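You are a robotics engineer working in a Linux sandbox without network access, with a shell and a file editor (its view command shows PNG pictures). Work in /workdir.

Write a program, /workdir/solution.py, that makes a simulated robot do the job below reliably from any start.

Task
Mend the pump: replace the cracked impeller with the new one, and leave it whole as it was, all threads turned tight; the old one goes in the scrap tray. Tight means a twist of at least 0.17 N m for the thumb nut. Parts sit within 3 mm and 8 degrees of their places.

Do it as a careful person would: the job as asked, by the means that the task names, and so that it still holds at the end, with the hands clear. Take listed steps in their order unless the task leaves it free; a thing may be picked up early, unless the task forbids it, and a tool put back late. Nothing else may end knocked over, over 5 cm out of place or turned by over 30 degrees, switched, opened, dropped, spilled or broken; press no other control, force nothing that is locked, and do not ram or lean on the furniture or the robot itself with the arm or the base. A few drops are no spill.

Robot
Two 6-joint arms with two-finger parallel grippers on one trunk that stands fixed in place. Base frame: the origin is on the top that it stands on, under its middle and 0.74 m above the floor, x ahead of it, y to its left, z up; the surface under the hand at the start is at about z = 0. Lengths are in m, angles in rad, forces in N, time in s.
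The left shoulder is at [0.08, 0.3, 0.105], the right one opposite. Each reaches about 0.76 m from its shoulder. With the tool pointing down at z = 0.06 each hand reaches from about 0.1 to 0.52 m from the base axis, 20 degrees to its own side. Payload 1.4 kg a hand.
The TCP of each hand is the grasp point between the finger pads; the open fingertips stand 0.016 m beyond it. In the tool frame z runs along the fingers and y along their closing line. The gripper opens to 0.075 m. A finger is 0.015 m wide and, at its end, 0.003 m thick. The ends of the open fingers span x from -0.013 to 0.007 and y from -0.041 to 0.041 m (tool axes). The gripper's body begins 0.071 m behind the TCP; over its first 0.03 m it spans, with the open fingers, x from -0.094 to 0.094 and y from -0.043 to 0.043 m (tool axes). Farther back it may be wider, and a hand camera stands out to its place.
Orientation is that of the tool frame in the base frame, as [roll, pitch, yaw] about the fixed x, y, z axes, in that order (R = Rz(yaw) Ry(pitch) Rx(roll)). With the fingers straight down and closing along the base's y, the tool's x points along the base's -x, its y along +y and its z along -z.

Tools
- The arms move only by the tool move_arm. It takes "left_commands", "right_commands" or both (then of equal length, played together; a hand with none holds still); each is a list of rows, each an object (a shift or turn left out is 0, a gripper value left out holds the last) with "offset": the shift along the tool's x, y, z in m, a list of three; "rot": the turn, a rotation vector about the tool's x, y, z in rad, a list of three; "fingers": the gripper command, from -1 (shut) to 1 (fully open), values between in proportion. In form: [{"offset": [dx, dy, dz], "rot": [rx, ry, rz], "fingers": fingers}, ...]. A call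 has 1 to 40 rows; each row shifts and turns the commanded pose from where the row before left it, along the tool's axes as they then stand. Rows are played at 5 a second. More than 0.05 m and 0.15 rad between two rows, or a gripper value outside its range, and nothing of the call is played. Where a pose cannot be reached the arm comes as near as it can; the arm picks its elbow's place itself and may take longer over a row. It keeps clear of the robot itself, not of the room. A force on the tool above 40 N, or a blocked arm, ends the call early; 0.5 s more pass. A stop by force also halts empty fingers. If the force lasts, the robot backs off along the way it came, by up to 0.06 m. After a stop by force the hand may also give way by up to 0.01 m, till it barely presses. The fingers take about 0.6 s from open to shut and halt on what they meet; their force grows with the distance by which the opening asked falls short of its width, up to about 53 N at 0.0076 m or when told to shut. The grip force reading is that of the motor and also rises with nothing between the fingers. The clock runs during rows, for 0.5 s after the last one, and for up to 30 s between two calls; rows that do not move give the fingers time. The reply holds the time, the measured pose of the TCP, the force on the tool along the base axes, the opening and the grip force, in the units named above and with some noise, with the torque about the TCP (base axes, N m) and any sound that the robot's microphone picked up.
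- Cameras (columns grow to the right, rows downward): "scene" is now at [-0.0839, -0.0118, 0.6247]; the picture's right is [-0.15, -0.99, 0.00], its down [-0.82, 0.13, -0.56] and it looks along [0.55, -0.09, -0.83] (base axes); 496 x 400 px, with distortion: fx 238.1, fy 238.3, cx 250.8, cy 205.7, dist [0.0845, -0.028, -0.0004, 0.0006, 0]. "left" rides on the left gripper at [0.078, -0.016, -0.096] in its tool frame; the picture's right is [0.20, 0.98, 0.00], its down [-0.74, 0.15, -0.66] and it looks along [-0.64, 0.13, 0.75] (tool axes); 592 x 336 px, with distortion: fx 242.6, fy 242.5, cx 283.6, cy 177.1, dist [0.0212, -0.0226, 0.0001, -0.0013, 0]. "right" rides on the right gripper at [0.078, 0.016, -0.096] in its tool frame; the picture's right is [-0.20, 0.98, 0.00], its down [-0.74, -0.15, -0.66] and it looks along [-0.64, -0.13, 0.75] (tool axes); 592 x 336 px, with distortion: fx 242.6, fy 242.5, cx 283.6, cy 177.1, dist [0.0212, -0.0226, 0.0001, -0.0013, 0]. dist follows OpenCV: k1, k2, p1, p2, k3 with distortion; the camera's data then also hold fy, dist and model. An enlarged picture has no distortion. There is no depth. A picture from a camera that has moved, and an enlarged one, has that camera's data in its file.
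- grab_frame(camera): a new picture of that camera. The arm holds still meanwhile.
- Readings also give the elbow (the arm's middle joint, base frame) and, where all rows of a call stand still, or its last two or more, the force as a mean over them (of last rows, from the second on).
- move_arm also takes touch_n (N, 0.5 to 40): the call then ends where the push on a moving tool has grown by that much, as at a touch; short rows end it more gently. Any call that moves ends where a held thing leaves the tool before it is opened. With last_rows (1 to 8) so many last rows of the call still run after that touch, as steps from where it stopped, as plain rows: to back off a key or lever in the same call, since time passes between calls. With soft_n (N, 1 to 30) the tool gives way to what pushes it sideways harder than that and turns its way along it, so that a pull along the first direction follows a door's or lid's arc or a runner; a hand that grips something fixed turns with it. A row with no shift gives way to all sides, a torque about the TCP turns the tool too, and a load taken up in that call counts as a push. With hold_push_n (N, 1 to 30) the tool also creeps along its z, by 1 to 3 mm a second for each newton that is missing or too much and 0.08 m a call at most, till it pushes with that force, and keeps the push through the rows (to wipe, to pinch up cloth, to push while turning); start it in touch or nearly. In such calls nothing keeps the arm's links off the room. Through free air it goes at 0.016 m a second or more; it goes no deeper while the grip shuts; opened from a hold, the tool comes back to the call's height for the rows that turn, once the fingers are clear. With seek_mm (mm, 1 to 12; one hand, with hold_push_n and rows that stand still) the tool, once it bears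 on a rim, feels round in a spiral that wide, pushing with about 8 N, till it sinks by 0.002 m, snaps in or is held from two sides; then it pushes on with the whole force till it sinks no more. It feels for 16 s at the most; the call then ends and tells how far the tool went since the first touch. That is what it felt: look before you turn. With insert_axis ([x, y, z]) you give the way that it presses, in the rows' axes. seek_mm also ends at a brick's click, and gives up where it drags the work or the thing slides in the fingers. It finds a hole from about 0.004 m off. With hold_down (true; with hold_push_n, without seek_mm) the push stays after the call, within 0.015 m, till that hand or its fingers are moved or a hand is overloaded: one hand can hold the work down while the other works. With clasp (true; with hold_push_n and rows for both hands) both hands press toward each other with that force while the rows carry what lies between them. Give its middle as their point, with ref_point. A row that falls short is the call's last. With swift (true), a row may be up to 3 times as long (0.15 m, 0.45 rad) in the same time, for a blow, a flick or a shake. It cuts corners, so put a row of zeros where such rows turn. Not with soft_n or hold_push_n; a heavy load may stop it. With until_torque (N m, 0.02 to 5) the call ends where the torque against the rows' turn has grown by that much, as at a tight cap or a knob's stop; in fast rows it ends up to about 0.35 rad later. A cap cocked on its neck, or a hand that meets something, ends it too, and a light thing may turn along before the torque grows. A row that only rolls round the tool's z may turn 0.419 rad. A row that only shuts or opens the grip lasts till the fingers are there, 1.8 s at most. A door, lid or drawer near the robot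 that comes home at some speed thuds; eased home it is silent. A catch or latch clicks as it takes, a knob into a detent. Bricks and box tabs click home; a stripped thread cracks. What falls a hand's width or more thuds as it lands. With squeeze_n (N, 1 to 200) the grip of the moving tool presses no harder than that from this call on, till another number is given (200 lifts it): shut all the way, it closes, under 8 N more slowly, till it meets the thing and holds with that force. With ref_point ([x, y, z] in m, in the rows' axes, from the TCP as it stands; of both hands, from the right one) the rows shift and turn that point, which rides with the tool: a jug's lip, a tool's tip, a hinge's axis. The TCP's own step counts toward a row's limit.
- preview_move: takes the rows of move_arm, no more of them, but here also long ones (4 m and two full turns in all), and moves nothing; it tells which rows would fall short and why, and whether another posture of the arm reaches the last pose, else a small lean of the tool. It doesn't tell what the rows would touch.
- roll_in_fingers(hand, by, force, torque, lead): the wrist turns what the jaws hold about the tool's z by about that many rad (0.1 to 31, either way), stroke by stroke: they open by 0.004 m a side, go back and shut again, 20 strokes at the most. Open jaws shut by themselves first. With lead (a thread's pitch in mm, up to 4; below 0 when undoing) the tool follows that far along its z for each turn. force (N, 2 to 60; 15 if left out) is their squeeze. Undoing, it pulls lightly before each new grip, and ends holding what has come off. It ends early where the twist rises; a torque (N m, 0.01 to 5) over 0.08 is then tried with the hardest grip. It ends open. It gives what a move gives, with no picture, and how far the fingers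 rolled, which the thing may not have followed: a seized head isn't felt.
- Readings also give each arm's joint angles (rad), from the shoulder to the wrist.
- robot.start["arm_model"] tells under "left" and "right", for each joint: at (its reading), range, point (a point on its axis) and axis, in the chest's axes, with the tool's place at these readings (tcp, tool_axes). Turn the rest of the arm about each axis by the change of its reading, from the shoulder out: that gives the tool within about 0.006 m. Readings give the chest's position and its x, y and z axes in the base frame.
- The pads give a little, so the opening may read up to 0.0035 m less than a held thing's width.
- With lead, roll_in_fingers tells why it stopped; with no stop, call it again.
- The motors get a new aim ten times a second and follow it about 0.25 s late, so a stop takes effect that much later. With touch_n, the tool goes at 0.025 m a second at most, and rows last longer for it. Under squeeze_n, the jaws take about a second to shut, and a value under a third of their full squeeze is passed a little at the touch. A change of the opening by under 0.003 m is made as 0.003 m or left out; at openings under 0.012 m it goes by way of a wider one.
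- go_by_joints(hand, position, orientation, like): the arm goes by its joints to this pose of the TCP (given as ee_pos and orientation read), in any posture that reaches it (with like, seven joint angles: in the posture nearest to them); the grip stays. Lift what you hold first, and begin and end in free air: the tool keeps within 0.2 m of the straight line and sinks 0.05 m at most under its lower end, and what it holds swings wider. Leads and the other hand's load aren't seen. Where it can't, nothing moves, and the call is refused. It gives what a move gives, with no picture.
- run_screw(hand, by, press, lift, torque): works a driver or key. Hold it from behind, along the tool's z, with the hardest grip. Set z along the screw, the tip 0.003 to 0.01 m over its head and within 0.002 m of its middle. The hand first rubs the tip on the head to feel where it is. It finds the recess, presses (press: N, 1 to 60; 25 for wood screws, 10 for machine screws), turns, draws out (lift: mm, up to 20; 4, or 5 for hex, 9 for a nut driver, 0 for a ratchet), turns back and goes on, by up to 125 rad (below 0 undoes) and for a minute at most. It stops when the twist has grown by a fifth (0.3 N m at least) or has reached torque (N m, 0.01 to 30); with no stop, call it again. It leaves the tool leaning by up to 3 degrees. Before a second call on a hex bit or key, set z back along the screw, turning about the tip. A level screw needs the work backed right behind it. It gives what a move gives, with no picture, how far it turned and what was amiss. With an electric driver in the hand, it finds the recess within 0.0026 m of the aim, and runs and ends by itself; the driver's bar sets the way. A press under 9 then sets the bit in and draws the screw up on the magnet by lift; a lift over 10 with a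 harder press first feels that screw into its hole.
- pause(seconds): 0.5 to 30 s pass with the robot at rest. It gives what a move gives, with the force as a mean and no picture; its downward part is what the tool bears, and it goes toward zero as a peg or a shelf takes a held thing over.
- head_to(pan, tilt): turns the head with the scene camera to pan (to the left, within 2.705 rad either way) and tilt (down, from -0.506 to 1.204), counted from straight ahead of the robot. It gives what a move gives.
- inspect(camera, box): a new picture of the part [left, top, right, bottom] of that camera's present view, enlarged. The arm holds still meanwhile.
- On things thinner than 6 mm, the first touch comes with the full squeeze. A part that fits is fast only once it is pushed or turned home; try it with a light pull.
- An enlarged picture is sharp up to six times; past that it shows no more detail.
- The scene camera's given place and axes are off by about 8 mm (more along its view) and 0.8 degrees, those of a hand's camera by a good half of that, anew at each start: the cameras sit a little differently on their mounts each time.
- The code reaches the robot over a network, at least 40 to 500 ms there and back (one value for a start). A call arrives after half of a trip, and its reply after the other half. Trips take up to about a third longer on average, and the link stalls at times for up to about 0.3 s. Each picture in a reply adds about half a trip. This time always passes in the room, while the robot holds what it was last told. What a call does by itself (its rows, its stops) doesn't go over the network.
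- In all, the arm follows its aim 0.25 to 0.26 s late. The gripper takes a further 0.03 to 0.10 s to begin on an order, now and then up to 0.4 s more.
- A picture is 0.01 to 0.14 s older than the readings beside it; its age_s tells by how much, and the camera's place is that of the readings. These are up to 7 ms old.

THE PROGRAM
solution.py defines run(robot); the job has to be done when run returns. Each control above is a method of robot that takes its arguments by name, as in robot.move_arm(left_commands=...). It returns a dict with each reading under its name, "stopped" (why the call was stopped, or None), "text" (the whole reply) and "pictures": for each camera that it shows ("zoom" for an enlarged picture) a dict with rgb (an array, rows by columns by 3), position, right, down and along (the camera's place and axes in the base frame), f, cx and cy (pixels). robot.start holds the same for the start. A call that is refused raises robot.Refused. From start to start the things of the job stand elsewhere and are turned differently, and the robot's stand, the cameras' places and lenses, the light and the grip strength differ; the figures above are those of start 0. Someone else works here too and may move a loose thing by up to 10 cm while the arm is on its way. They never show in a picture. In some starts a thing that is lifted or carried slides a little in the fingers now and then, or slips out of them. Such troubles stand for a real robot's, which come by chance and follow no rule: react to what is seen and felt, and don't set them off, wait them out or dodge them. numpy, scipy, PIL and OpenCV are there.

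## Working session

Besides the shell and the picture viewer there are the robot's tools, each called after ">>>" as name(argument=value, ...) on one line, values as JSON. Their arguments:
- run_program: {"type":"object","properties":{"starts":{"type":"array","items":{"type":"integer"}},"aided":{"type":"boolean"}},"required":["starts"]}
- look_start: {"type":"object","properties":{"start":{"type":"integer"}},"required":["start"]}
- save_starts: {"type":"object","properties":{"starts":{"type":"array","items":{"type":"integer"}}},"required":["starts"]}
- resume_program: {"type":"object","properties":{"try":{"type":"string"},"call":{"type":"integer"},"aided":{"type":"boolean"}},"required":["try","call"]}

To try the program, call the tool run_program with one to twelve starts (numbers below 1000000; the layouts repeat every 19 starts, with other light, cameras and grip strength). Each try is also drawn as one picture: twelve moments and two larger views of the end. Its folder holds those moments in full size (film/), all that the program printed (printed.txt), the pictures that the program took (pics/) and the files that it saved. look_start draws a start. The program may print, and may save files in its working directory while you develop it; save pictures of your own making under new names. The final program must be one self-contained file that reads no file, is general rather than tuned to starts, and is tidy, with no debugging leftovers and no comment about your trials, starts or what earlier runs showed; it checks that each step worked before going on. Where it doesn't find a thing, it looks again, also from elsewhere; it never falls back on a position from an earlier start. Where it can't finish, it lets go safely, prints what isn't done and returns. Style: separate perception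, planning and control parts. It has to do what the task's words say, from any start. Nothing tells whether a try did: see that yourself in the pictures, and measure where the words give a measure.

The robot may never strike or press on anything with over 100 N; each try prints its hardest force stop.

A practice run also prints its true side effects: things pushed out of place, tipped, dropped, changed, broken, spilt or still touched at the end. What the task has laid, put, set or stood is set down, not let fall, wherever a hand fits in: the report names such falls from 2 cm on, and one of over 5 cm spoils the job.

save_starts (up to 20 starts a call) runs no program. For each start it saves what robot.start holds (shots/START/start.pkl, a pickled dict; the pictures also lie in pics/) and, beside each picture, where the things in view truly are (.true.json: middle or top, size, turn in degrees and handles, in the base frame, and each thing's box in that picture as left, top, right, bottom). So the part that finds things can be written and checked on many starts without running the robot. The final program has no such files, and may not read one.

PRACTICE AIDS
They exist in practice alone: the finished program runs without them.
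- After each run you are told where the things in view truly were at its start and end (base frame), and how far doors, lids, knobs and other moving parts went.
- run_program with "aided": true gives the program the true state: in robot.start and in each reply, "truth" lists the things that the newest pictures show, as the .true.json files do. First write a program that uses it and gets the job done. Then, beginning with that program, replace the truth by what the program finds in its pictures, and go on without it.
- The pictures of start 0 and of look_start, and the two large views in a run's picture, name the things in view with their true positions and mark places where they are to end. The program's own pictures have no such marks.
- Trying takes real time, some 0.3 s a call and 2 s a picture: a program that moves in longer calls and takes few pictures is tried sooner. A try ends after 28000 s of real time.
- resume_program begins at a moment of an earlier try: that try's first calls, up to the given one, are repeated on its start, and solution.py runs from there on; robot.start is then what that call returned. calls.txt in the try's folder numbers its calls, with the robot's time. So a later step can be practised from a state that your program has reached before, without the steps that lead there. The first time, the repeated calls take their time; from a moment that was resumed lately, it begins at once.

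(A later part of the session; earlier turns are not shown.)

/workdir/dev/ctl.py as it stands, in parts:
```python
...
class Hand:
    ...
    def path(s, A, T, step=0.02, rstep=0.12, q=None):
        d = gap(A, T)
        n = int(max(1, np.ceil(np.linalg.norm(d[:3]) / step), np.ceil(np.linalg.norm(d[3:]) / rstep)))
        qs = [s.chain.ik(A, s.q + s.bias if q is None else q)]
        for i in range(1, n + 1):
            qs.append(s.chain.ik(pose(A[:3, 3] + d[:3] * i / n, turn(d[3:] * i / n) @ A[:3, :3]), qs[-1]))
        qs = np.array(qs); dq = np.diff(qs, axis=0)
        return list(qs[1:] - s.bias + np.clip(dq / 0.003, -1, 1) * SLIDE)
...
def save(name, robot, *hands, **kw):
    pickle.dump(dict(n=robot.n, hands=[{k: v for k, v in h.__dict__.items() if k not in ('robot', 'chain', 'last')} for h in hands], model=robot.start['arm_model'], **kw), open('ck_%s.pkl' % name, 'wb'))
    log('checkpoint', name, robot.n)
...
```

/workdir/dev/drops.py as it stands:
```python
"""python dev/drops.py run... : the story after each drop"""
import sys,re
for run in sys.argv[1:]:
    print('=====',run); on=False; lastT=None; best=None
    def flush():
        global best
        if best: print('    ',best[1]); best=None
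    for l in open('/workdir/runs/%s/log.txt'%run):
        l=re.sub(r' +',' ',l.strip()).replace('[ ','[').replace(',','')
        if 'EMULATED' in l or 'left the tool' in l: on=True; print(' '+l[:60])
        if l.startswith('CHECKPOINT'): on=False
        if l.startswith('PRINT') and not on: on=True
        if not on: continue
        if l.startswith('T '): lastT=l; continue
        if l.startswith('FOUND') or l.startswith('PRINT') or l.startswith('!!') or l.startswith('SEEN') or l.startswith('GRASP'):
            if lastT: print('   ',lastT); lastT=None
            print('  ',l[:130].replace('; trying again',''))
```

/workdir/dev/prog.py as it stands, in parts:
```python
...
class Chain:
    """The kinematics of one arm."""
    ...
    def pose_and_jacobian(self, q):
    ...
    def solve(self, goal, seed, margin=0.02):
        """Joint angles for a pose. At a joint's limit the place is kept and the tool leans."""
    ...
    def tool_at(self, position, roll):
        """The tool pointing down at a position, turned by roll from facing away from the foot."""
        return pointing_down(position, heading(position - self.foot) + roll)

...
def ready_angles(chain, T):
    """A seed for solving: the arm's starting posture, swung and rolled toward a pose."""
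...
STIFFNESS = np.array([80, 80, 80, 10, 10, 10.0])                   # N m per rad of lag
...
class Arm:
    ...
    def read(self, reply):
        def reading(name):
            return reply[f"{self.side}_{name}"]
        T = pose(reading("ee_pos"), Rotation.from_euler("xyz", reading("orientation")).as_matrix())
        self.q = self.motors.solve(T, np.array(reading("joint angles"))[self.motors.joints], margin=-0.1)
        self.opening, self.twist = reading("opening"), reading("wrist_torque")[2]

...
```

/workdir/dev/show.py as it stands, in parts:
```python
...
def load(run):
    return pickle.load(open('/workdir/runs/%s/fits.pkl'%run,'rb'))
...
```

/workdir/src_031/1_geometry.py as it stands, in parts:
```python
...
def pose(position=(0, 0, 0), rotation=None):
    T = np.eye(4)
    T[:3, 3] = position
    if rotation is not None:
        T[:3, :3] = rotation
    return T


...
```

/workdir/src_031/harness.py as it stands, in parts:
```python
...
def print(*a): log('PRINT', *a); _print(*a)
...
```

```bash
cd /workdir && python dev/drops.py 032_start64 | cut -c1-200 | head -50; cat src/harness.py | head -130; cat dev/x_imp.py; head -30 runs/032_start70/log.txt | cut -c1-160
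```

```text
===== 032_start64
 EMULATED DROP
    T new impeller (0.086 -0.147 0.024) 10.0 90
   PRINT the new impeller slipped out of the fingers
   FOUND left 19 0.76 [80.9 -168.5 28.7] lean 91 to 101
   SEEN l True 22 0.27 [74.0 -173.0 27.9] lean 90 to 101
   !! 45 move_arm None left hand out of reach approached as far as the arm can: row 6 (row 6: the arm would meet the other arm; short
   SEEN l True 29 0.28 [73.0 -168.6 27.7] lean 90 to 101
   !! 47 move_arm None left hand out of reach approached as far as the arm can: row 2 (row 2: joint 4 at its end (1 is at the shoulde
   !! 48 move_arm None left hand out of reach approached as far as the arm can: row 2 (row 2: the arm would meet the robot's body; sh
   !! 49 move_arm None left hand out of reach approached as far as the arm can: row 2 (row 2: joint 4 at its end (1 is at the shoulde
   !! 50 move_arm None left hand out of reach approached as far as the arm can: row 1 (row 1: the arm would meet the robot's body; sh
   !! 51 move_arm None left hand out of reach approached as far as the arm can: row 1 (row 1: joint 4 at its end (1 is at the shoulde
   !! 52 move_arm None left hand out of reach approached as far as the arm can: row 1 (row 1: joint 4 at its end (1 is at the shoulde
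   !! 53 move_arm None left hand out of reach approached as far as the arm can: row 1 (row 1: joint 4 at its end (1 is at the shoulde
   SEEN l True 36 0.35 [74.3 -172.0 27.7] lean 91 to 100
   !! 59 move_arm None left hand out of reach approached as far as the arm can: row 5 (row 5: the arm would meet the other arm; short
   SEEN l True 43 0.29 [72.7 -169.1 26.8] lean 90 to 100
   !! 61 move_arm None left hand out of reach approached as far as the arm can: row 2 (row 2: joint 4 at its end (1 is at the shoulde
   !! 62 move_arm None left hand out of reach approached as far as the arm can: row 2 (row 2: the arm would meet the robot's body; sh
   !! 63 move_arm None left hand out of reach approached as far as the arm can: row 2 (row 2: joint 4 at its end (1 is at the shoulde
   !! 64 move_arm None left hand out of reach approached as far as the arm can: row 2 (row 2: the arm would meet the robot's body; sh
   !! 65 move_arm None left hand out of reach approached as far as the arm can: row 2 (row 2: joint 4 at its end (1 is at the shoulde
   !! 66 move_arm None left hand out of reach approached as far as the arm can: row 1 (row 1: joint 4 at its end (1 is at the shoulde
   !! 67 move_arm None left hand out of reach approached as far as the arm can: row 1 (row 1: joint 4 at its end (1 is at the shoulde
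   SEEN l True 50 0.35 [74.5 -171.9 27.8] lean 91 to 100
   !! 73 move_arm None left hand out of reach approached as far as the arm can: row 5 (row 5: the arm would meet the other arm; short
   SEEN l True 57 0.26 [73.1 -169.4 27.1] lean 90 to 101
   !! 75 move_arm None left hand out of reach approached as far as the arm can: row 2 (row 2: joint 4 at its end (1 is at the shoulde
   !! 76 move_arm None left hand out of reach approached as far as the arm can: row 2 (row 2: the arm would meet the robot's body; sh
   !! 77 move_arm None left hand out of reach approached as far as the arm can: row 2 (row 2: joint 4 at its end (1 is at the shoulde
   !! 78 move_arm None left hand out of reach approached as far as the arm can: row 2 (row 2: the arm would meet the robot's body; sh
   !! 79 move_arm None left hand out of reach approached as far as the arm can: row 2 (row 2: joint 4 at its end (1 is at the shoulde
   !! 80 move_arm None left hand out of reach approached as far as the arm can: row 1 (row 1: joint 4 at its end (1 is at the shoulde
   !! 81 move_arm None left hand out of reach approached as far as the arm can: row 1 (row 1: joint 4 at its end (1 is at the shoulde
   PRINT the new impeller could not be picked up
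   FOUND left 69 0.74 [69.6 -174.7 19.3] lean 90 to 101
   SEEN l True 72 0.32 [74.9 -172.6 27.9] lean 90 to 101
   !! 94 move_arm None left hand out of reach approached as far as the arm can: row 6 (row 6: the arm would meet the other arm; short
   SEEN l True 79 0.28 [73.3 -169.1 27.2] lean 90 to 100
   !! 96 move_arm None left hand out of reach approached as far as the arm can: row 2 (row 2: joint 4 at its end (1 is at the shoulde
   !! 97 move_arm None left hand out of reach approached as far as the arm can: row 2 (row 2: the arm would meet the robot's body; sh
   !! 98 move_arm None left hand out of reach approached as far as the arm can: row 2 (row 2: joint 4 at its end (1 is at the shoulde
   !! 99 move_arm None left hand out of reach approached as far as the arm can: row 2 (row 2: the arm would meet the robot's body; sh
   !! 100 move_arm None left hand out of reach approached as far as the arm can: row 2 (row 2: joint 4 at its end (1 is at the should
   !! 101 move_arm None left hand out of reach approached as far as the arm can: row 1 (row 1: joint 4 at its end (1 is at the should
   !! 102 move_arm None left hand out of reach approached as far as the arm can: row 1 (row 1: joint 4 at its end (1 is at the should
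   SEEN l True 86 0.35 [74.7 -171.6 28.4] lean 91 to 100
   !! 108 move_arm None left hand out of reach approached as far as the arm can: row 5 (row 5: the arm would meet the other arm; shor
   SEEN l True 93 0.29 [73.0 -169.2 27.8] lean 91 to 100

# ---------------------------------------------------------------- development harness
import pickle, traceback, time, sys
np.set_printoptions(precision=4, suppress=True, linewidth=200)
PICS = []; SEEN = set(); DROP = {}
def log(*a):
    with open('log.txt', 'a') as f: _print(*a, file=f)
_print = print
def print(*a): log('PRINT', *a); _print(*a)
def mm(v): return '[' + ' '.join('%.1f' % (1000 * x) for x in v) + ']'
def dg(v): return '[' + ' '.join('%.1f' % np.degrees(x) for x in v) + ']'
class Counted:
    def __init__(s, robot, n=0): s.robot, s.n, s.start, s.Refused, s.last = robot, n, robot.start, robot.Refused, robot.start
    def __getattr__(s, k):
        if k.startswith('__'): raise AttributeError(k)
        def f(**kw):
            s.n += 1
            drop = k == 'move_arm' and DROP.pop('now', None)
            if drop:
                key = [x for x in kw if x.endswith('_commands')][0]; rows = [dict(x) for x in kw[key]]
                i = int(drop[0] * len(rows)); log('   EMULATED DROP row', i, 'of', len(rows))
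                rows = (rows + [{}] * 4)[:i + 5]; rows = [dict(x) for x in rows] + [{}, {}]
                rows[i]['fingers'] = 2 * (drop[1] + 0.008) / 0.075 - 1; rows[i + 3]['fingers'] = -1.0; kw[key] = rows
            r = getattr(s.robot, k)(**kw)
            if drop: r['stopped'] = 'emulated'
            if 'time_s' in r and 'left_ee_pos' in r: s.last = r
            if r.get('truth'):
                s.truth = r['truth']
                for t in s.truth:
                    if 'centre' not in t or t['name'] == 'scrap': continue
                    key = (t['name'], tuple(t['centre']), t['yaw'], t.get('tilt'))
                    if key not in SEEN: SEEN.add(key); log('      T', *key)
            extra = [l for l in r['text'].split('\n') if not l.startswith(('left_', 'right_', 'chest', 'head', 'time_s', 'left joints', 'right joints')) and 'so far' not in l]
            if k in ('move_arm', 'go_by_joints') and (r.get('stopped') or extra): log('!!', s.n, k, r.get('stopped'), *extra)
            return r
        return f
def caller(depth=2):
    names = []; f = sys._getframe(depth)
    while f and len(names) < 3:
        if f.f_code.co_name not in ('wrapper', 'glide', '<listcomp>', 'run', '<lambda>', 'drive', 'measure', 'carry_out', '<genexpr>'): names.append(f.f_code.co_name)
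        f = f.f_back
    return '<'.join(names)
_play = Arm.play
def play(s, *a, **k):
    try: return _play(s, *a, **k)
    finally:
        T = s.pose; r = s.robot.last; P = T @ s.holds.grip if s.holds else None
        log(s.robot.n, '%.0f' % r['time_s'], s.side[0], caller(), mm(T[:3, 3]), dg(T[:2, 2]), 'roll %.2f' % s.chain.roll_of(T), 'lag', ((s.sent - s.q) * 1000).round().astype(int),
            'f', r[s.side + '_wrist_force'], 'mz', r[s.side + '_wrist_torque'][2], 'w', s.opening, *(['part', mm(P[:3, 3])] if s.holds else []))
Arm.play = play
_locate = locate
def locate(view, shape, guess, *a, **k):
    t = time.time(); fit = _locate(view, shape, guess, *a, **k); d = gap(guess, fit.pose)
    log('   fit', len(PICS), caller(), '%.2f' % fit.support, fit.count, 'at', mm(fit.pose[:3, 3]), 'by', mm(d[:3]), dg(d[3:]), '%.1fs' % (time.time() - t))
    v = copy.copy(view); v.channels = None; v.rgb = cv2.imencode('.png', view.rgb)[1]; v.covered = cv2.imencode('.png', view.covered)[1]
    PICS.append(dict(loose=1, view=v.__dict__, edges=shape.edges.tobytes(), posts=shape.posts, solids=shape.solids, guess=guess, a=a, k=k, fit=fit.pose, support=fit.support, count=fit.count, tag=caller()))
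    return fit
_correct = Arm.correct
def correct(s, T):
    d = gap(s.pose, T); _correct(s, T)
    log('   corrected', mm(d[:3]), dg(d[3:]), 'bias', dg(s.errors[:6]), mm(s.errors[6:8]), dg(s.errors[8:]))
Arm.correct = correct
_travel = Handling.travel
def travel(s, arm, *a, **k):
    if arm.holds:
        key = (arm.holds.name, 'in' if 'mate' in caller() else 'out')
        if key in DROP:
            s.go_home(s.other(arm)); DROP['now'] = DROP.pop(key), arm.holds.width
    return _travel(s, arm, *a, **k)
Handling.travel = travel
def posed(T): return '%s lean %.0f to %.0f' % (mm(T[:3, 3]), np.degrees(lean(T)), np.degrees(heading(T[:3, 2])))
_spot = Bench.spot
def spot(s, camera, thing, area):
    k = len(PICS); ok = _spot(s, camera, thing, area)
    top = max(range(k, len(PICS)), key=lambda i: PICS[i]['support'] * (PICS[i]['count'] > 30), default=None)
    log('FOUND' if ok else '   missed', getattr(camera, 'side', 'head'), top, top is not None and '%.2f' % PICS[top]['support'], posed(thing.pose) if ok else '')
    return ok
Bench.spot = spot
_regard = Bench.regard
def regard(s, arm, thing, *a, **k):
    n = len(PICS); ok = _regard(s, arm, thing, *a, **k)
    log('SEEN', arm.side[0], ok, n, '%.2f' % PICS[-1]['support'] if len(PICS) > n else 'hidden', posed(thing.pose))
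    return ok
Bench.regard = regard
_close = Handling.close_on
def close_on(s, arm, part, *a):
    ok = _close(s, arm, part, *a)
    if not part.fitted: log('GRASP', arm.side[0], ok, arm.opening, posed(arm.pose))
    return ok
Handling.close_on = close_on
def plan_drops(robot, names, ways, seed=0, chance=1.0):
    rng = np.random.default_rng(int(abs(robot.start['left_ee_pos'][2]) * 1e4 + robot.start['pictures']['scene']['f'] * 10) + seed)
    for n in names:
        for w in ways:
            f, c = rng.random(2)
            if c < chance: DROP[n, w] = 0.05 + 0.8 * f
NUTS = ['thumb nut %d' % k for k in (1, 2, 3)]
CLASSES = {c.__name__: c for c in (Job, Arm, Head, Nut, Cover, Tray, Impeller, NewImpeller, Chain, Block, Shape, View)}
class Saver(pickle.Pickler):
    def persistent_id(s, o):
        if isinstance(o, Counted): return 'robot'
        if isinstance(o, type) and o.__name__ in CLASSES: return o.__name__
class Loader(pickle.Unpickler):
    def persistent_load(s, k): return s.robot if k == 'robot' else CLASSES[k]
def checkpoint(job, k):
    Saver(open('ck_%s.pkl' % k, 'wb')).dump((job, job.head.robot.n, None))
    log('CHECKPOINT', k, 'call', job.head.robot.n)
def restore(robot, path):
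    l = Loader(open('/workdir/runs/' + path, 'rb')); l.robot = Counted(robot)
    job, l.robot.n, _ = l.load()
    return job
def drive(robot, ck=None, first=0, last=99, then=None):
    k = None
    job = restore(robot, ck) if ck else Job(Counted(robot))
    try:
        for k, (name, step, *args) in list(enumerate(job.steps()))[first:last + 1]:
            log('=== STEP', k, name); job.carry_out(step, *args); checkpoint(job, k)
        if then: then(job)
    except Exception:
        log(traceback.format_exc()); _print('step', k, traceback.format_exc()[-250:])
    finally:
        pickle.dump(PICS, open('fits.pkl', 'wb'))
def cycles(job):
    rng = np.random.default_rng(int(job.pump[0, 3] * 1e6)); part = job.new
    for k in range(3):
        arm = job.arm_for(part.grasp_point() + 0.02 * UP, job.pump[:3, 3] + 0.12 * UP)
        log('=== STEP', 20 + k, 'cycle'); state = []
        def step():
            if state: return job.put_aside(arm, part)
            job.fetch(arm, part); state.append(1)
            spot = job.resting_place(part, [arm])
            job.travel(arm, arm.chain.tool_at(spot + (0.09 + 0.04 * rng.random()) * UP, 0) @ turned([0, -0.9 - 0.5 * rng.random(), 0]))
            log('   EMULATED DROP'); arm.play([0.04, 0.04, 0.0])
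        job.carry_out(step); log('CHECKPOINT cycle', job.head.robot.n); _print('cycle', k, 'done')
def run(robot):
    drive(robot, last=0, then=cycles)
=== STEP 0 find the pump and the parts
      T new impeller (0.197, 0.198, 0.019) -48.0 0
      T pump cover (0.33, -0.048, 0.085) -90.0 0
      T thumb nut (0.371, -0.048, 0.084) -90.0 0
      T thumb nut (0.309, -0.012, 0.084) -90.0 0
      T thumb nut (0.31, -0.084, 0.084) -90.0 0
      T scrap tray (0.305, -0.292, 0.014) -118.0 0
      T pump leaflet (0.561, -0.084, 0.133) -100.0 0
   fit 0 find_pump<survey<<module> 0.70 60 at [455.9 -62.2 6.7] by [-8.1 -2.2 6.7] [0.3 0.2 0.7] 0.0s
   fit 1 find_pump<survey<<module> 0.82 145 at [313.7 -44.6 85.0] by [-6.3 4.2 13.0] [0.3 0.3 -0.0] 0.2s
   fit 2 find_pump<survey<<module> 0.71 391 at [316.1 -44.2 9.6] by [2.4 0.4 -3.5] [0.3 -0.1 -0.4] 0.6s
   fit 3 find_pump<survey<<module> 0.68 60 at [461.1 -67.9 -1.0] by [5.2 -5.7 -1.0] [0.0 0.0 0.4] 0.0s
   fit 4 find_camera<meet_pump<survey 0.90 150 at [402.7 297.7 120.0] by [6.1 3.1 -1.1] [-0.1 -0.3 -0.1] 0.4s
5 8 l travel<travel<meet_pump [298.3 -17.6 144.3] [-0.0 0.0] roll -1.90 lag [  3  12 -12   8   7 -12] f [-0.9, 2.1, -1.4] mz 0.05 w 0.0751
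   fit 5 sight_pump<meet_pump<survey 0.67 358 at [327.6 -58.6 4.9] by [4.3 -8.9 4.9] [-2.2 0.3 0.8] 1.4s
   corrected [-4.6 3.9 -3.5] [2.2 -0.3 -0.8] bias [0.3 0.4 0.4 0.9 1.4 -0.4] [-4.0 -0.4] [-0.1]
   fit 6 sight_pump<meet_pump<survey 0.67 358 at [323.2 -49.7 -0.0] by [0.0 -0.0 -0.0] [-0.0 0.0 0.0] 0.1s
   corrected [-0.0 0.0 0.0] [0.0 -0.0 -0.0] bias [0.3 0.4 0.4 0.9 1.4 -0.4] [-4.1 -0.3] [-0.1]
   fit 7 find_camera<meet_pump<survey 0.64 151 at [394.6 -299.2 125.6] by [-1.6 -4.0 1.1] [-0.1 0.4 0.2] 0.4s
10 14 l travel<travel<go_home [397.0 295.6 118.8] [-0.4 -0.5] roll 0.01 lag [-2 -5  2  1 -7  4] f [1.7, -0.6, 1.1] mz -0.01 w 0.0751
12 17 r travel<travel<meet_pump [293.6 -77.4 143.6] [-0.1 -0.3] roll 0.00 lag [  3   8 -11   6   5  -4] f [-1.7, -1.3, -1.0] mz -0.03 w 0.0751
   fit 8 sight_pump<meet_pump<survey 0.67 355 at [317.6 -54.8 -1.6] by [-5.6 -5.2 -1.6] [0.9 3.8 -1.9] 0.9s
   corrected [-3.2 6.4 0.1] [-0.9 -3.8 1.9] bias [0.7 -0.2 -0.1 -1.7 3.1 -0.8] [-13.2 3.9] [0.3]
   fit 9 sight_pump<meet_pump<survey 0.73 341 at [323.3 -49.4 -0.5] by [0.1 0.2 -0.5] [-0.0 0.1 -0.0] 0.2s
   corrected [-0.3 -0.2 0.4] [0.0 -0.1 0.0] bias [0.7 -0.2 -0.1 -1.8 3.2 -0.8] [-13.6 3.3] [0.3]
16 22 r travel<travel<go_home [396.6 -294.5 125.6] [-1.1 0.6] roll -0.01 lag [ -6   7  15 -11  -5  -4] f [-0.7, 0.3, 1.0] mz -0.01 w 0.0751
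   fit 10 recognise<spot<spot 0.97 80 at [296.7 -293.3 0.1] by [-8.3 6.7 0.1] [0.3 0.1 32.1] 2.7s
FOUND head 10 0.97 [296.7 -293.3 0.1] lean 0 to -54
   fit 11 recognise<spot<spot 0.92 182 at [192.6 196.3 -0.2] by [7.6 6.0 -0.2] [-0.1 0.2 -18.2] 1.0s
FOUND head 11 0.92 [192.6 196.3 -0.2] lean 0 to 18
```

```bash
cd /workdir && grep -n "SEEN r True 99 " runs/032_start70/log.txt | cut -d: -f1 | (read n; sed -n "$((n-2)),$((n+14))p" runs/032_start70/log.txt | cut -c1-210); cat dev/sh2.py | head -30; python dev/sh2.py 032_start70:57,032_start70:58,032_start70:59,032_start70:100 2>&1 | tail -3
```

```text
167 507 r travel<travel<approach [231.0 -126.0 93.5] [0.2 0.1] roll 0.38 lag [ 2 14 10 -8 -1 -8] f [-0.3, -0.4, 1.8] mz -0.02 w 0.0751
   fit 99 regard<regard<approach 0.94 180 at [221.0 -147.1 32.2] by [-7.3 -12.8 -16.2] [0.2 2.2 -1.4] 8.7s
SEEN r True 99 0.94 [221.0 -147.1 32.2] lean 131 to 68
170 514 r travel<travel<approach [224.2 -140.4 56.9] [0.1 -0.0] roll 0.49 lag [ -3  13   6  -6  -3 -10] f [-0.2, 0.4, 1.6] mz -0.02 w 0.0751
   fit 100 regard<regard<approach 0.85 206 at [222.4 -147.0 30.5] by [1.4 0.1 -1.7] [-1.0 0.4 -0.4] 0.4s
   fit 101 recognise<regard<regard 0.21 171 at [228.5 -135.6 -0.2] by [2.1 -2.0 -0.2] [-0.4 -0.2 5.9] 2.5s
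   fit 102 recognise<regard<regard 0.84 206 at [222.4 -147.0 30.5] by [10.6 -13.5 -3.5] [-0.4 0.7 68.0] 6.9s
   fit 103 recognise<regard<regard 0.43 205 at [222.7 -140.5 30.0] by [-3.6 -7.0 -9.0] [17.7 -13.4 -57.1] 6.3s
   fit 104 recognise<regard<regard 0.32 135 at [227.3 -128.6 18.8] by [20.4 5.0 -8.4] [-12.6 0.8 -93.8] 4.3s
   fit 105 recognise<regard<regard 0.75 210 at [228.3 -132.5 16.1] by [15.9 1.1 -3.4] [1.5 1.0 -112.0] 3.7s
   fit 106 recognise<regard<regard 0.44 214 at [228.7 -139.6 14.0] by [9.9 -6.0 3.4] [-4.0 9.6 -177.3] 6.1s
SEEN r True 100 0.44 [222.4 -147.0 30.5] lean 133 to 68
172 535 r move<grip<pick_up [225.6 -140.1 51.1] [0.0 -0.0] roll 0.50 lag [-2 12  7 -7 -4  5] f [-0.5, 0.2, 0.7] mz 0.01 w 0.0751
173 536 r move<grip<pick_up [225.8 -139.3 44.9] [0.7 0.1] roll 0.49 lag [ -3  34  31 -42  -9   1] f [-2.9, -0.8, 11.6] mz 0.13 w 0.0748
      T thumb nut (0.309, -0.084, 0.084) -90.0 0
174 537 r let_go<release<grip [225.4 -139.4 45.6] [0.7 0.1] roll 0.49 lag [-1  2  0 -3  0  1] f [-0.4, -1.0, 0.4] mz -0.01 w 0.0751
175 539 r move<release<grip [225.6 -140.1 70.1] [0.0 -0.1] roll 0.49 lag [ -3  -9 -10   7  -8  -5] f [-0.3, 1.1, -0.5] mz -0.04 w 0.0751
import sys
sys.path.insert(0,'/workdir/dev')
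from show import *
ims=[]
for a in sys.argv[1:]:
    run,ks=a.split(':'); P=load(run)
    for k in map(int,ks.split(',')):
        p=P[k]; v=mkview(p); sh=mkshape(p)
        ims.append(draw(v,sh,p['fit'],'%s %d %s %.2f'%(run,k,p['tag'][:16],p['support']),S=1.2))
sheet(ims,'/tmp/a.png',2)
    run,ks=a.split(':'); P=load(run)
    ^^^^^^
ValueError: too many values to unpack (expected 2)
```

```bash
cd /workdir && python dev/sh2.py 032_start70:57,58,64,100,105 2>&1 | tail -3; grep -n "SEEN r True 57 " runs/032_start70/log.txt | cut -d: -f1 | (read n; sed -n "$((n-8)),$((n+12))p" runs/032_start70/log.txt | cut -c1-170)
```

```text
127 306 r travel<travel<approach [224.8 -134.6 69.8] [-13.4 6.6] roll 1.95 lag [ -9  13   6  -9 -12 -11] f [-1.1, 0.9, 1.1] mz 0.0 w 0.0751
   fit 57 regard<regard<approach 0.71 110 at [209.4 -124.4 31.0] by [3.2 0.7 3.3] [-2.9 1.1 1.7] 5.4s
   fit 58 recognise<regard<regard 0.16 155 at [219.0 -132.3 0.4] by [-0.8 -2.3 0.4] [0.3 -0.2 0.2] 1.2s
   fit 59 recognise<regard<regard 0.74 107 at [212.2 -126.9 35.0] by [6.9 3.2 1.0] [-3.4 0.9 -17.9] 3.6s
   fit 60 recognise<regard<regard 0.24 126 at [214.2 -125.5 36.8] by [-5.6 4.5 -2.2] [-20.3 -19.8 46.3] 3.9s
   fit 61 recognise<regard<regard 0.35 153 at [207.7 -153.7 22.8] by [7.4 -23.6 -4.4] [0.4 -0.3 64.5] 5.7s
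   fit 62 recognise<regard<regard 0.66 111 at [228.2 -133.8 22.3] by [22.3 -3.8 2.8] [-2.7 5.3 161.8] 8.5s
   fit 63 recognise<regard<regard 0.47 132 at [225.1 -129.5 18.8] by [12.9 0.5 8.2] [-29.8 11.2 164.6] 10.7s
SEEN r True 57 0.47 [212.2 -126.9 35.0] lean 132 to -21
130 333 r travel<travel<approach [226.4 -135.0 57.1] [-13.5 7.2] roll 1.93 lag [ -1  12 -12   6  -5  -6] f [-2.6, 0.2, -0.4] mz 0.0 w 0.0751
   fit 64 regard<regard<approach 0.66 122 at [211.2 -126.8 33.7] by [-1.0 0.1 -1.3] [1.7 -0.3 -1.4] 0.5s
   fit 65 recognise<regard<regard 0.13 139 at [224.6 -115.3 0.4] by [-1.1 16.8 0.4] [-0.0 0.1 -31.6] 3.1s
   fit 66 recognise<regard<regard 0.63 122 at [211.0 -126.6 33.5] by [-0.1 5.5 -0.5] [-1.8 0.4 -19.2] 9.1s
   fit 67 recognise<regard<regard 0.24 121 at [213.3 -126.2 37.1] by [-12.4 5.9 -1.9] [-18.3 -19.0 49.3] 4.8s
   fit 68 recognise<regard<regard 0.31 130 at [205.2 -121.8 23.0] by [-1.0 10.3 -4.3] [7.0 17.6 -23.3] 3.3s
   fit 69 recognise<regard<regard 0.69 152 at [231.3 -132.8 24.3] by [19.5 -0.7 4.8] [-3.0 -2.9 156.8] 3.6s
   fit 70 recognise<regard<regard 0.34 112 at [223.9 -129.2 18.3] by [5.8 2.9 7.7] [-25.7 6.7 164.9] 3.9s
SEEN r True 64 0.34 [231.3 -132.8 24.3] lean 48 to 159
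132 357 r move<grip<pick_up [216.2 -128.8 70.5] [-13.7 6.6] roll 1.92 lag [  5  -8 -11   6   4   3] f [1.3, 0.1, -1.7] mz 0.01 w 0.036
133 358 r move<grip<pick_up [212.7 -125.9 54.5] [-13.6 6.6] roll 1.91 lag [ 2  9  7 -4 -2  1] f [1.0, -0.8, 0.3] mz 0.01 w 0.036
      T new impeller (0.229, -0.133, 0.019) -64.0 137
```

View /tmp/a.png

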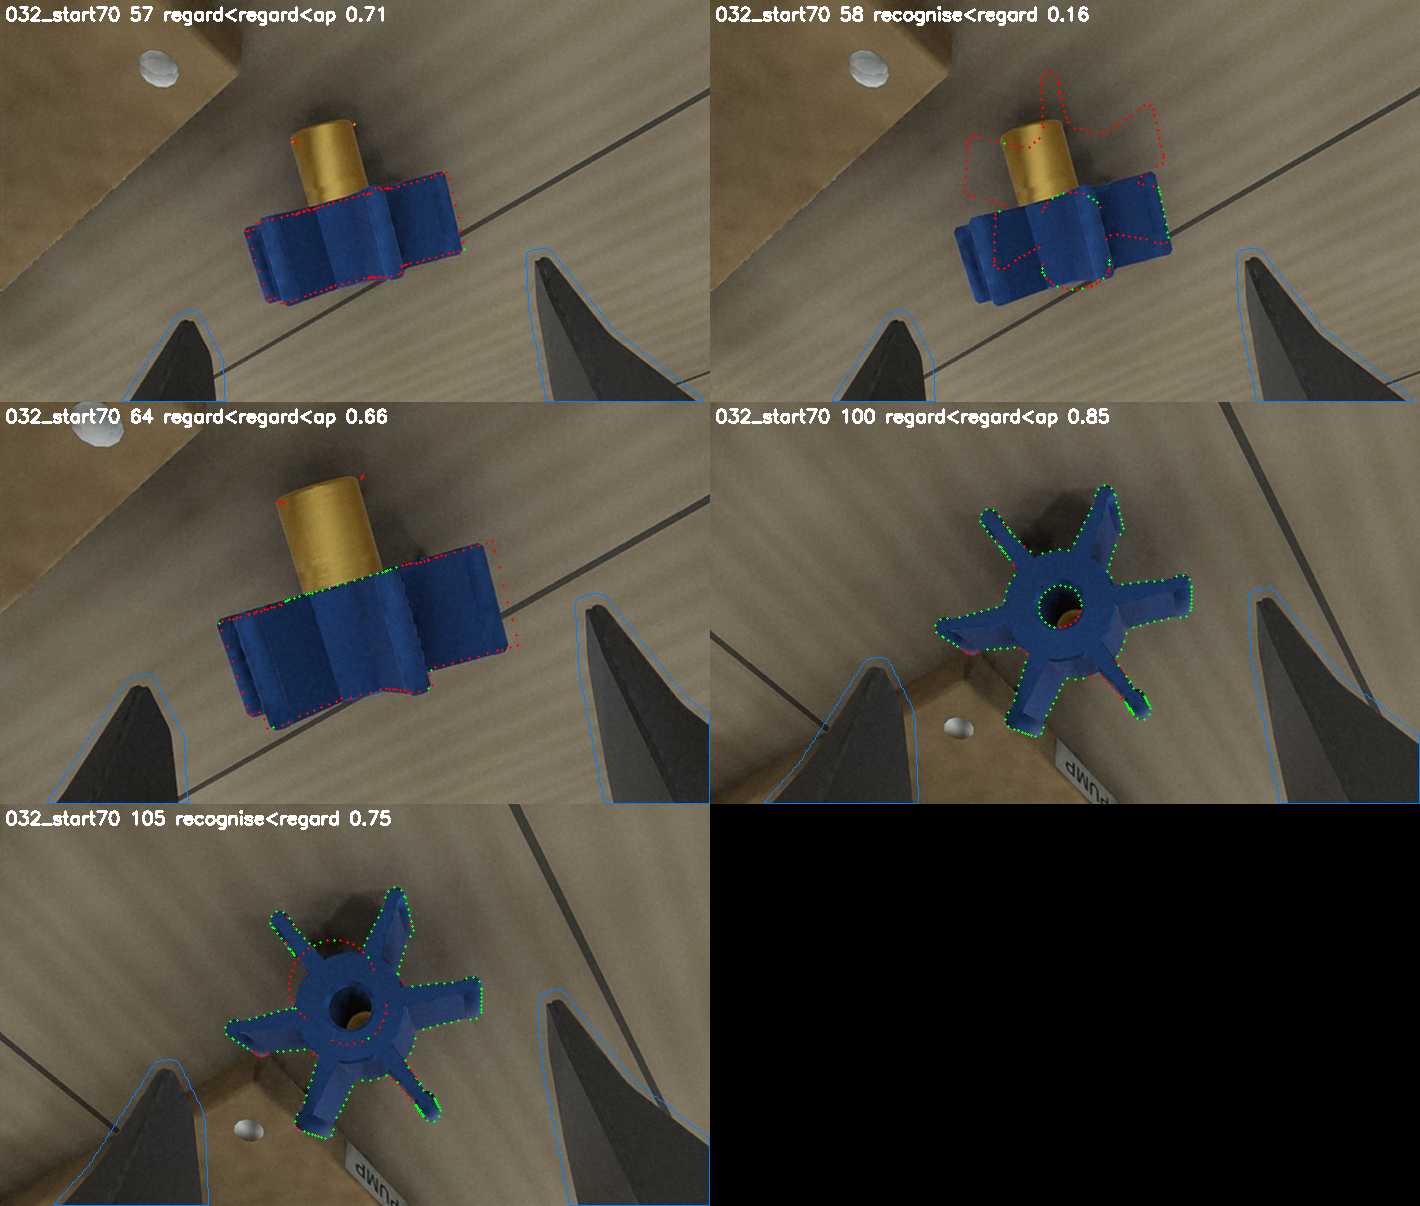

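```bash
cd /workdir && cat > /tmp/w.py <<'E'
import sys,pickle; sys.path.insert(0,'/workdir')
exec(open('/workdir/src/1_geometry.py').read()); 
for f in ('2_perception','3_planning','4_control'): exec(open('/workdir/src/%s.py'%f).read())
np.set_printoptions(precision=3,suppress=True)
st=pickle.load(open('/workdir/shots/0/start.pkl','rb'))
ch=Chain(st['arm_model']['right'],pose(st['chest position'],np.transpose(st['chest axes'])))
T=ch.tool_at(np.array([.2258,-.1393,.0449]),0.49); q=ch.solve(T,ready_angles(ch,T)); T,J=ch.pose_and_jacobian(q)
for lag in ([-3,34,31,-42,-9,1],):
    l=np.array(lag)/1000-np.array([-2,12,7,-7,-4,5])/1000
    w=-np.linalg.solve(J.T,l*STIFFNESS); print(w, 'contact offset', np.cross(w[:3],w[3:])/(w[:3]@w[:3]), T[:3,:3].T@np.cross(w[:3],w[3:])/(w[:3]@w[:3]))
print(q, ch.low, ch.high)
E
python /tmp/w.py; grep -A1 "SEEN r True \(108\|116\|134\|142\) " runs/032_start70/log.txt >/dev/null; grep "move<grip<pick_up" runs/032_start70/log.txt | tail -12 | cut -c1-150; ls runs/032_start70/film | head -20
```

```text
[ 0.361  1.078  9.171 -0.148  0.182 -0.041] contact offset [-0.02  -0.016  0.003] [ 0.021  0.014 -0.003]
[ 0.847  0.048  2.101  0.993  1.571 -0.414] [-2.583 -1.536  0.035 -1.536  0.035 -2.059] [3.019 2.059 3.054 1.536 3.107 2.059]
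293 951 r move<grip<pick_up [224.7 -139.2 45.2] [0.4 0.1] roll 0.49 lag [ -3  35  31 -48  -8   2] f [-2.7, -1.1, 10.5] mz 0.13 w 0.0748
302 983 r move<grip<pick_up [224.4 -139.4 49.8] [0.0 -0.1] roll 0.50 lag [-3 12  2 -3 -5  5] f [-0.2, 1.1, 1.5] mz -0.03 w 0.0751
303 985 r move<grip<pick_up [225.2 -138.6 45.7] [0.6 -0.0] roll 0.49 lag [ -3  32  35 -48 -10  -4] f [-2.7, 0.1, 11.6] mz 0.07 w 0.0748
319 1074 r move<grip<pick_up [225.9 -138.6 45.4] [0.5 0.0] roll 0.48 lag [  1  31  36 -47 -11 -17] f [-2.8, -1.4, 12.0] mz 0.03 w 0.0748
328 1106 r move<grip<pick_up [225.5 -138.3 45.3] [0.6 0.3] roll 0.49 lag [  0  36  33 -45  -6   1] f [-1.8, -1.5, 12.8] mz 0.07 w 0.0748
337 1138 r move<grip<pick_up [224.5 -139.4 50.4] [-0.1 -0.2] roll 0.48 lag [-4  9  7 -8 -1  2] f [-0.8, -0.2, 1.2] mz 0.03 w 0.0751
338 1139 r move<grip<pick_up [226.0 -139.2 45.2] [0.4 0.4] roll 0.49 lag [ -2  34  32 -44  -2  -9] f [-2.8, 0.2, 11.8] mz 0.1 w 0.0745
355 1228 r move<grip<pick_up [226.6 -137.7 45.2] [0.6 0.5] roll 0.48 lag [ -1  34  34 -42  -5 -12] f [-1.6, -0.8, 12.1] mz 0.05 w 0.0748
364 1260 r move<grip<pick_up [224.8 -138.5 50.0] [-0.3 -0.2] roll 0.48 lag [ -4   6  10 -10   1   0] f [-0.5, -0.7, 0.2] mz 0.01 w 0.0751
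365 1261 r move<grip<pick_up [225.7 -138.6 45.2] [0.6 -0.0] roll 0.49 lag [ -5  33  33 -46  -8 -15] f [-3.3, -0.5, 11.8] mz 0.08 w 0.0748
374 1293 r move<grip<pick_up [224.5 -138.5 49.7] [-0.4 -0.3] roll 0.49 lag [  0   3  10 -11   1   5] f [1.4, 0.1, 0.7] mz 0.02 w 0.0751
375 1294 r move<grip<pick_up [225.9 -138.7 45.2] [0.8 0.1] roll 0.50 lag [ -2  37  30 -43  -6  -8] f [-2.5, -1.3, 11.9] mz 0.06 w 0.0748
00_0s.png
01_19s.png
02_61s.png
03_113s.png
04_164s.png
05_216s.png
06_357s.png
07_458s.png
08_687s.png
09_855s.png
10_1179s.png
11_1297s.png
```

```bash
cd /workdir && python -c "
from PIL import Image
a=[Image.open('runs/032_start70/film/'+f) for f in ('09_855s.png','11_1297s.png')]
print(a[0].size)
w,h=a[0].size; im=Image.new('RGB',(2*w,h)); [im.paste(x,(i*w,0)) for i,x in enumerate(a)]; im.save('/tmp/a.png')"; ls runs/032_start70 | head -20; tail -5 runs/032_start70/calls.txt | cut -c1-200
```

```text
(640, 400)
calls.txt
ck_0.pkl
film
film.png
fits.pkl
log.txt
pics
printed.txt
solution.py
373 1272.7 s inspect
374 1292.8 s move_arm
375 1294.2 s move_arm
376 1295.2 s move_arm
377 1296.6 s move_arm
```

View /tmp/a.png

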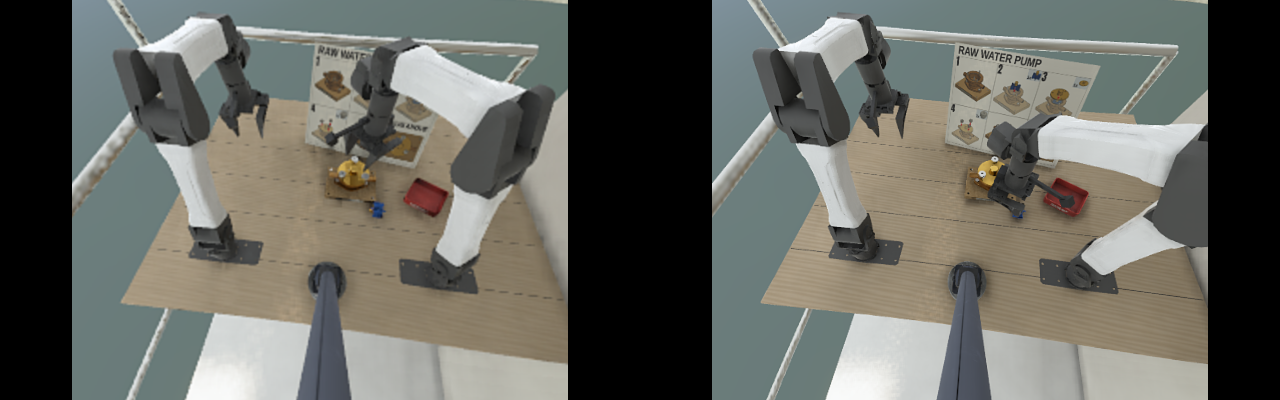

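```bash
cd /workdir; python -c "
from PIL import Image
a=Image.open('runs/032_start70/film.png'); print(a.size)
a.crop((0,a.size[1]-a.size[1]*2//5,a.size[0],a.size[1])).save('/tmp/a.png')"
```

```text
(1280, 1000)
```

View /tmp/a.png

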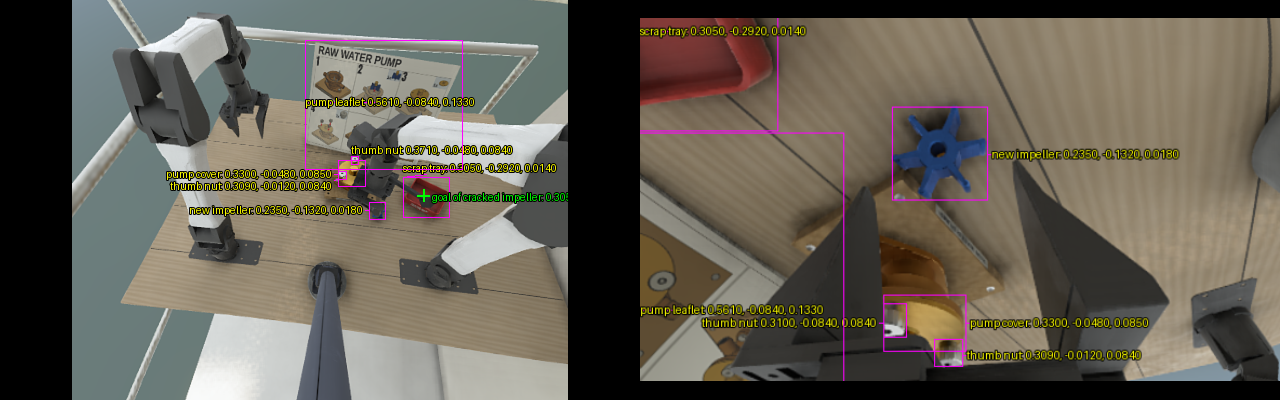

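```bash
cd /workdir && sed -n 75,215p src/2_perception.py; cat dev/reval.py
```

```text
EDGE = np.dtype([("at", float, 3), ("along", float, 3), ("out", float, 3), ("sign", float, 3),
                 ("shows", int), ("weight", float), ("loose", bool)])


def edges(points, along, out, sign, shows, weight):
    made = np.zeros(len(points), EDGE)
    for name, value in zip(EDGE.names, (points, along, out, sign, shows, weight)):
        made[name] = value
    return made


def rim(radius, z, count, sign=EITHER, shows=ALWAYS, weight=1.0, centre=(0, 0)):
    out = ring(1, 0, count)
    return edges(ring(radius, z, count, centre), np.cross(UP, out), out, sign, shows, weight)


def line(start, end, out, count, sign=EITHER, shows=ALWAYS, weight=1.0):
    span = np.subtract(end, start)
    return edges(start + np.outer((np.arange(count) + 0.5) / count, span), unit(span), out, sign, shows, weight)


class Shape:
    """Edge points of a thing, the upright posts that can hide them and the solids of its outline."""

    def __init__(self, edge_lists=(), posts=(), solids=()):
        self.edges = np.concatenate(list(edge_lists) + [np.zeros(0, EDGE)])
        self.posts, self.solids = list(posts), list(solids)

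    def __add__(self, other):
        return Shape([self.edges, other.edges], self.posts + other.posts, self.solids + other.solids)

    def mapped(self, matrix=np.eye(3), shift=np.zeros(3)):
        """The shape turned about its z or squashed, and then shifted."""
        moved = self.edges.copy()
        moved["at"] = moved["at"] @ matrix.T + shift
        moved["along"] = unit(moved["along"] @ matrix.T)
        moved["out"] = unit(moved["out"] @ np.linalg.inv(matrix))
        posts = [(*(matrix[:2, :2] @ (x, y) + shift[:2]), bottom + shift[2], top + shift[2], radius)
                 for x, y, bottom, top, radius in self.posts]
        return type(self)([moved], posts, [corners @ matrix.T + shift for corners in self.solids])

    def loosened(self):
        """The shape as a piece that has some play, at right angles to z, in a larger one."""
        shape = self.mapped()
        shape.edges["loose"] = True
        return shape

    def deformed(self, matrix, play):
        """The shape squashed, with its loose piece shifted."""
        shape = self.mapped(matrix)
        shape.edges["at"] += np.outer(shape.edges["loose"], play)
        return shape

    def behind_posts(self, eye):
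        points = self.edges["at"]
        sight = eye - points
        hidden = np.zeros(len(points), bool)
        for x, y, bottom, top, radius in self.posts:
            enter, leave = np.sort([(z - points[:, 2]) / sight[:, 2] for z in (bottom, top)], axis=0).clip(0, 1)
            aside = points[:, :2] - (x, y)
            nearest = -(aside * sight[:, :2]).sum(1) / ((sight[:, :2] ** 2).sum(1) + 1e-12)
            miss = aside + np.clip(nearest, enter, leave)[:, None] * sight[:, :2]
            hidden |= (leave > enter + 0.004) & (np.linalg.norm(miss, axis=1) < radius)
        return hidden

    def seen(self, view, T):
        """The edges that show at pose T in the camera's frame, their pixels and outward normals."""
        points, shows = self.edges["at"], self.edges["shows"]
        eye = inverse(T)[:3, 3]
        sight = unit(eye - points)
        facing = (sight * self.edges["out"]).sum(1)
        inner = apply(T, points)
        pixels = view.pixels(inner)
        along, out = (view.pixels(apply(T, points + 1e-4 * self.edges[key])) - pixels for key in ("along", "out"))
        normals = unit(np.c_[along[:, 1], -along[:, 0]])
        normals *= np.where((normals * out).sum(1) < 0, -1, 1)[:, None]
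        good = (inner[:, 2] > 0.02) & np.all((pixels > 3) & (pixels < view.size - 4), axis=1)
        good &= ~self.behind_posts(eye) & (view.sample(view.covered, pixels) == 0)
        good &= ((shows != NEAR) | (facing > 0.08)) & ((shows != FAR) | (facing < 0.08))
        good &= (shows != GRAZING) | (np.abs(facing) < 0.2 * np.linalg.norm(sight[:, :2], axis=1))
        if self.solids:
            body = view.paint([apply(T, corners) for corners in self.solids])
            good &= (shows < OUTLINE) | (view.sample(body, pixels + 1.8 * normals) == 0)
        return self.edges[good], pixels[good], normals[good]


class Polished(Shape):
    """A turned shape with its faces toward its ends. An edge counts for little unless a surface beside
    it mirrors the room rather than the table; edges that crowd together in the picture count as one."""

    def seen(self, view, T):
        shown, pixels, normals = super().seen(view, T)
        sight, up = unit(inverse(T)[:3, 3] - shown["at"]), view.pose[2, :3] @ T[:3, :3]
        faces = np.outer(np.sign(shown["at"][:, 2] - self.edges["at"][:, 2].mean() - 0.002), UP) * (shown["shows"] != GRAZING)[:, None]
        rising = [2 * (sight * normal).sum(1).clip(0) * (normal @ up) - sight @ up for normal in (shown["out"], faces)]
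        spacing = np.linalg.norm(pixels[:, None] - pixels, axis=2) * T[2, 3] / view.f
        crowd = (np.exp(-(spacing / 0.0015) ** 2) * (normals @ normals.T) ** 2).sum(1)
        shown["weight"] *= np.where(np.maximum(*rising) > -0.1, 1.5, 0.7) / crowd
        return shown, pixels, normals


def nearest_edges(view, pixels, normals, signs, reach):
    """How far along each normal the picture's matching edge lies, and how clear it is (0 to 1)."""
    steps = np.arange(-reach - 1, reach + 1.01, 0.5)
    sideways = np.c_[-normals[:, 1], normals[:, 0]]
    profile = 0
    for side in (-1, 0, 1):
        spots = ((pixels + side * sideways)[:, None] + steps[:, None] * normals[:, None]).astype(np.float32)
        profile += cv2.remap(view.channels, spots[..., 0], spots[..., 1], cv2.INTER_LINEAR,
                             borderMode=cv2.BORDER_REPLICATE) / 3
    contrast, steps = profile[:, :-4] - profile[:, 4:], steps[2:-2]
    strength = np.where(signs.any(1)[:, None], np.maximum((contrast * signs[:, None]).sum(2), 0),
                        np.linalg.norm(contrast, axis=2))
    peaks = (strength[:, 1:-1] >= strength[:, :-2]) & (strength[:, 1:-1] > strength[:, 2:])
    merit = peaks * np.minimum(strength[:, 1:-1], 0.25) * np.exp(-(steps[1:-1] / reach) ** 2)
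    best = merit.argmax(1) + 1
    before, peak, after = (strength[np.arange(len(pixels)), best + k] for k in (-1, 0, 1))
    between = np.clip(0.5 * (before - after) / np.minimum(before - 2 * peak + after, -1e-6), -1, 1)
    return steps[best] + 0.5 * between, (merit.max(1) > 0) * np.clip((peak - 0.03) / 0.1, 0, 1)


def squashing(axis, ratio):
    return np.eye(3) + (ratio - 1) * np.outer(axis, axis)


class Fit:
    """A shape's pose in the base frame, and the share of its edges that the picture bears out."""

    def __init__(self, T, support, count=0):
        self.pose, self.support, self.count = T, support, count


def refine(view, shape, start, prior, spread, reach, squash):
    """Pulls a pose in the camera's frame onto the picture's edges by robust least squares.

    Fitted along with it are the squash, the play of a loose piece, and the swell: by how many
    pixels the colour of a thing bleeds over its outline."""
    axis, expected = squash or (UP, 1.0)
    stiffness = np.diag([0.0] * 6 + [0.03 ** -2 if squash else 1e12] + [0.001 ** -2] * 2 + [1.0])
    stiffness[:6, :6] = np.linalg.inv(spread if np.ndim(spread) == 2 else np.diag(np.square(spread)))
    T, ratio, play, swell = start, expected, np.zeros(3), 0.0
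import sys,time
sys.path.insert(0,'/workdir/dev')
from show import *
from multiprocessing import Pool
cv2.setNumThreads(1)
CASES=[('031_start49',37,Cover,(.268,.04,FLANGE)),('031_start49',37,Cover,(.288,.004,FLANGE)),('031_start56',38,Cover,(.334,.046,FLANGE)),('031_start39',54,Impeller,(.28,-.05,FLANGE)),('031_start45',85,Impeller,(.30,-.275,.004)),('031_start45',82,Impeller,(.306,-.277,.004)),('031_start38',60,Impeller,(.277,-.135,0)),('031_start38',59,Impeller,(.277,-.135,0)),
 ('031_start48',142,Nut,(.155,.105,0)),('031_start48',147,Nut,(.155,.105,0)),('031_start54',189,Nut,(.151,-.002,0)),('031_start54',392,Nut,(.151,-.002,0))]
def work(c):
    run,k,cls,spot=c; v=mkview(load(run)[k]); th=cls('x'); th.upset=True; t=time.time(); out=[]; m=th.measure
    def meas(*a,**kw):
        f=m(*a,**kw); out.append('%.2f@%d'%(f.support,np.degrees(lean(f.pose)))); return f
    th.measure=meas
    f=th.recognise(v,np.array(spot),(0.03,0.0005,0.004) if v.pose[2,3]>.5 else (0.03,0.01,0.06))
    print(run[-2:],k,' '.join(out),'-> %.2f'%f.support,int(np.degrees(lean(f.pose))),(th.middle(f.pose)*1000).round(),'%.0fs'%(time.time()-t),flush=True)
    c=th.middle(f.pose); px=v.project(c); r=v.f*1.5*th.radius/np.linalg.norm(v.pose[:3,3]-c); S=150/r
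    return cv2.getRectSubPix(draw(v,th.tumbled if tipped(f.pose) else th.shape,f.pose,S=S),(300,300),tuple(map(float,px*S)))
if __name__=='__main__':
    sheet(Pool(2).map(work,CASES,1),'/tmp/a.png',4)
```

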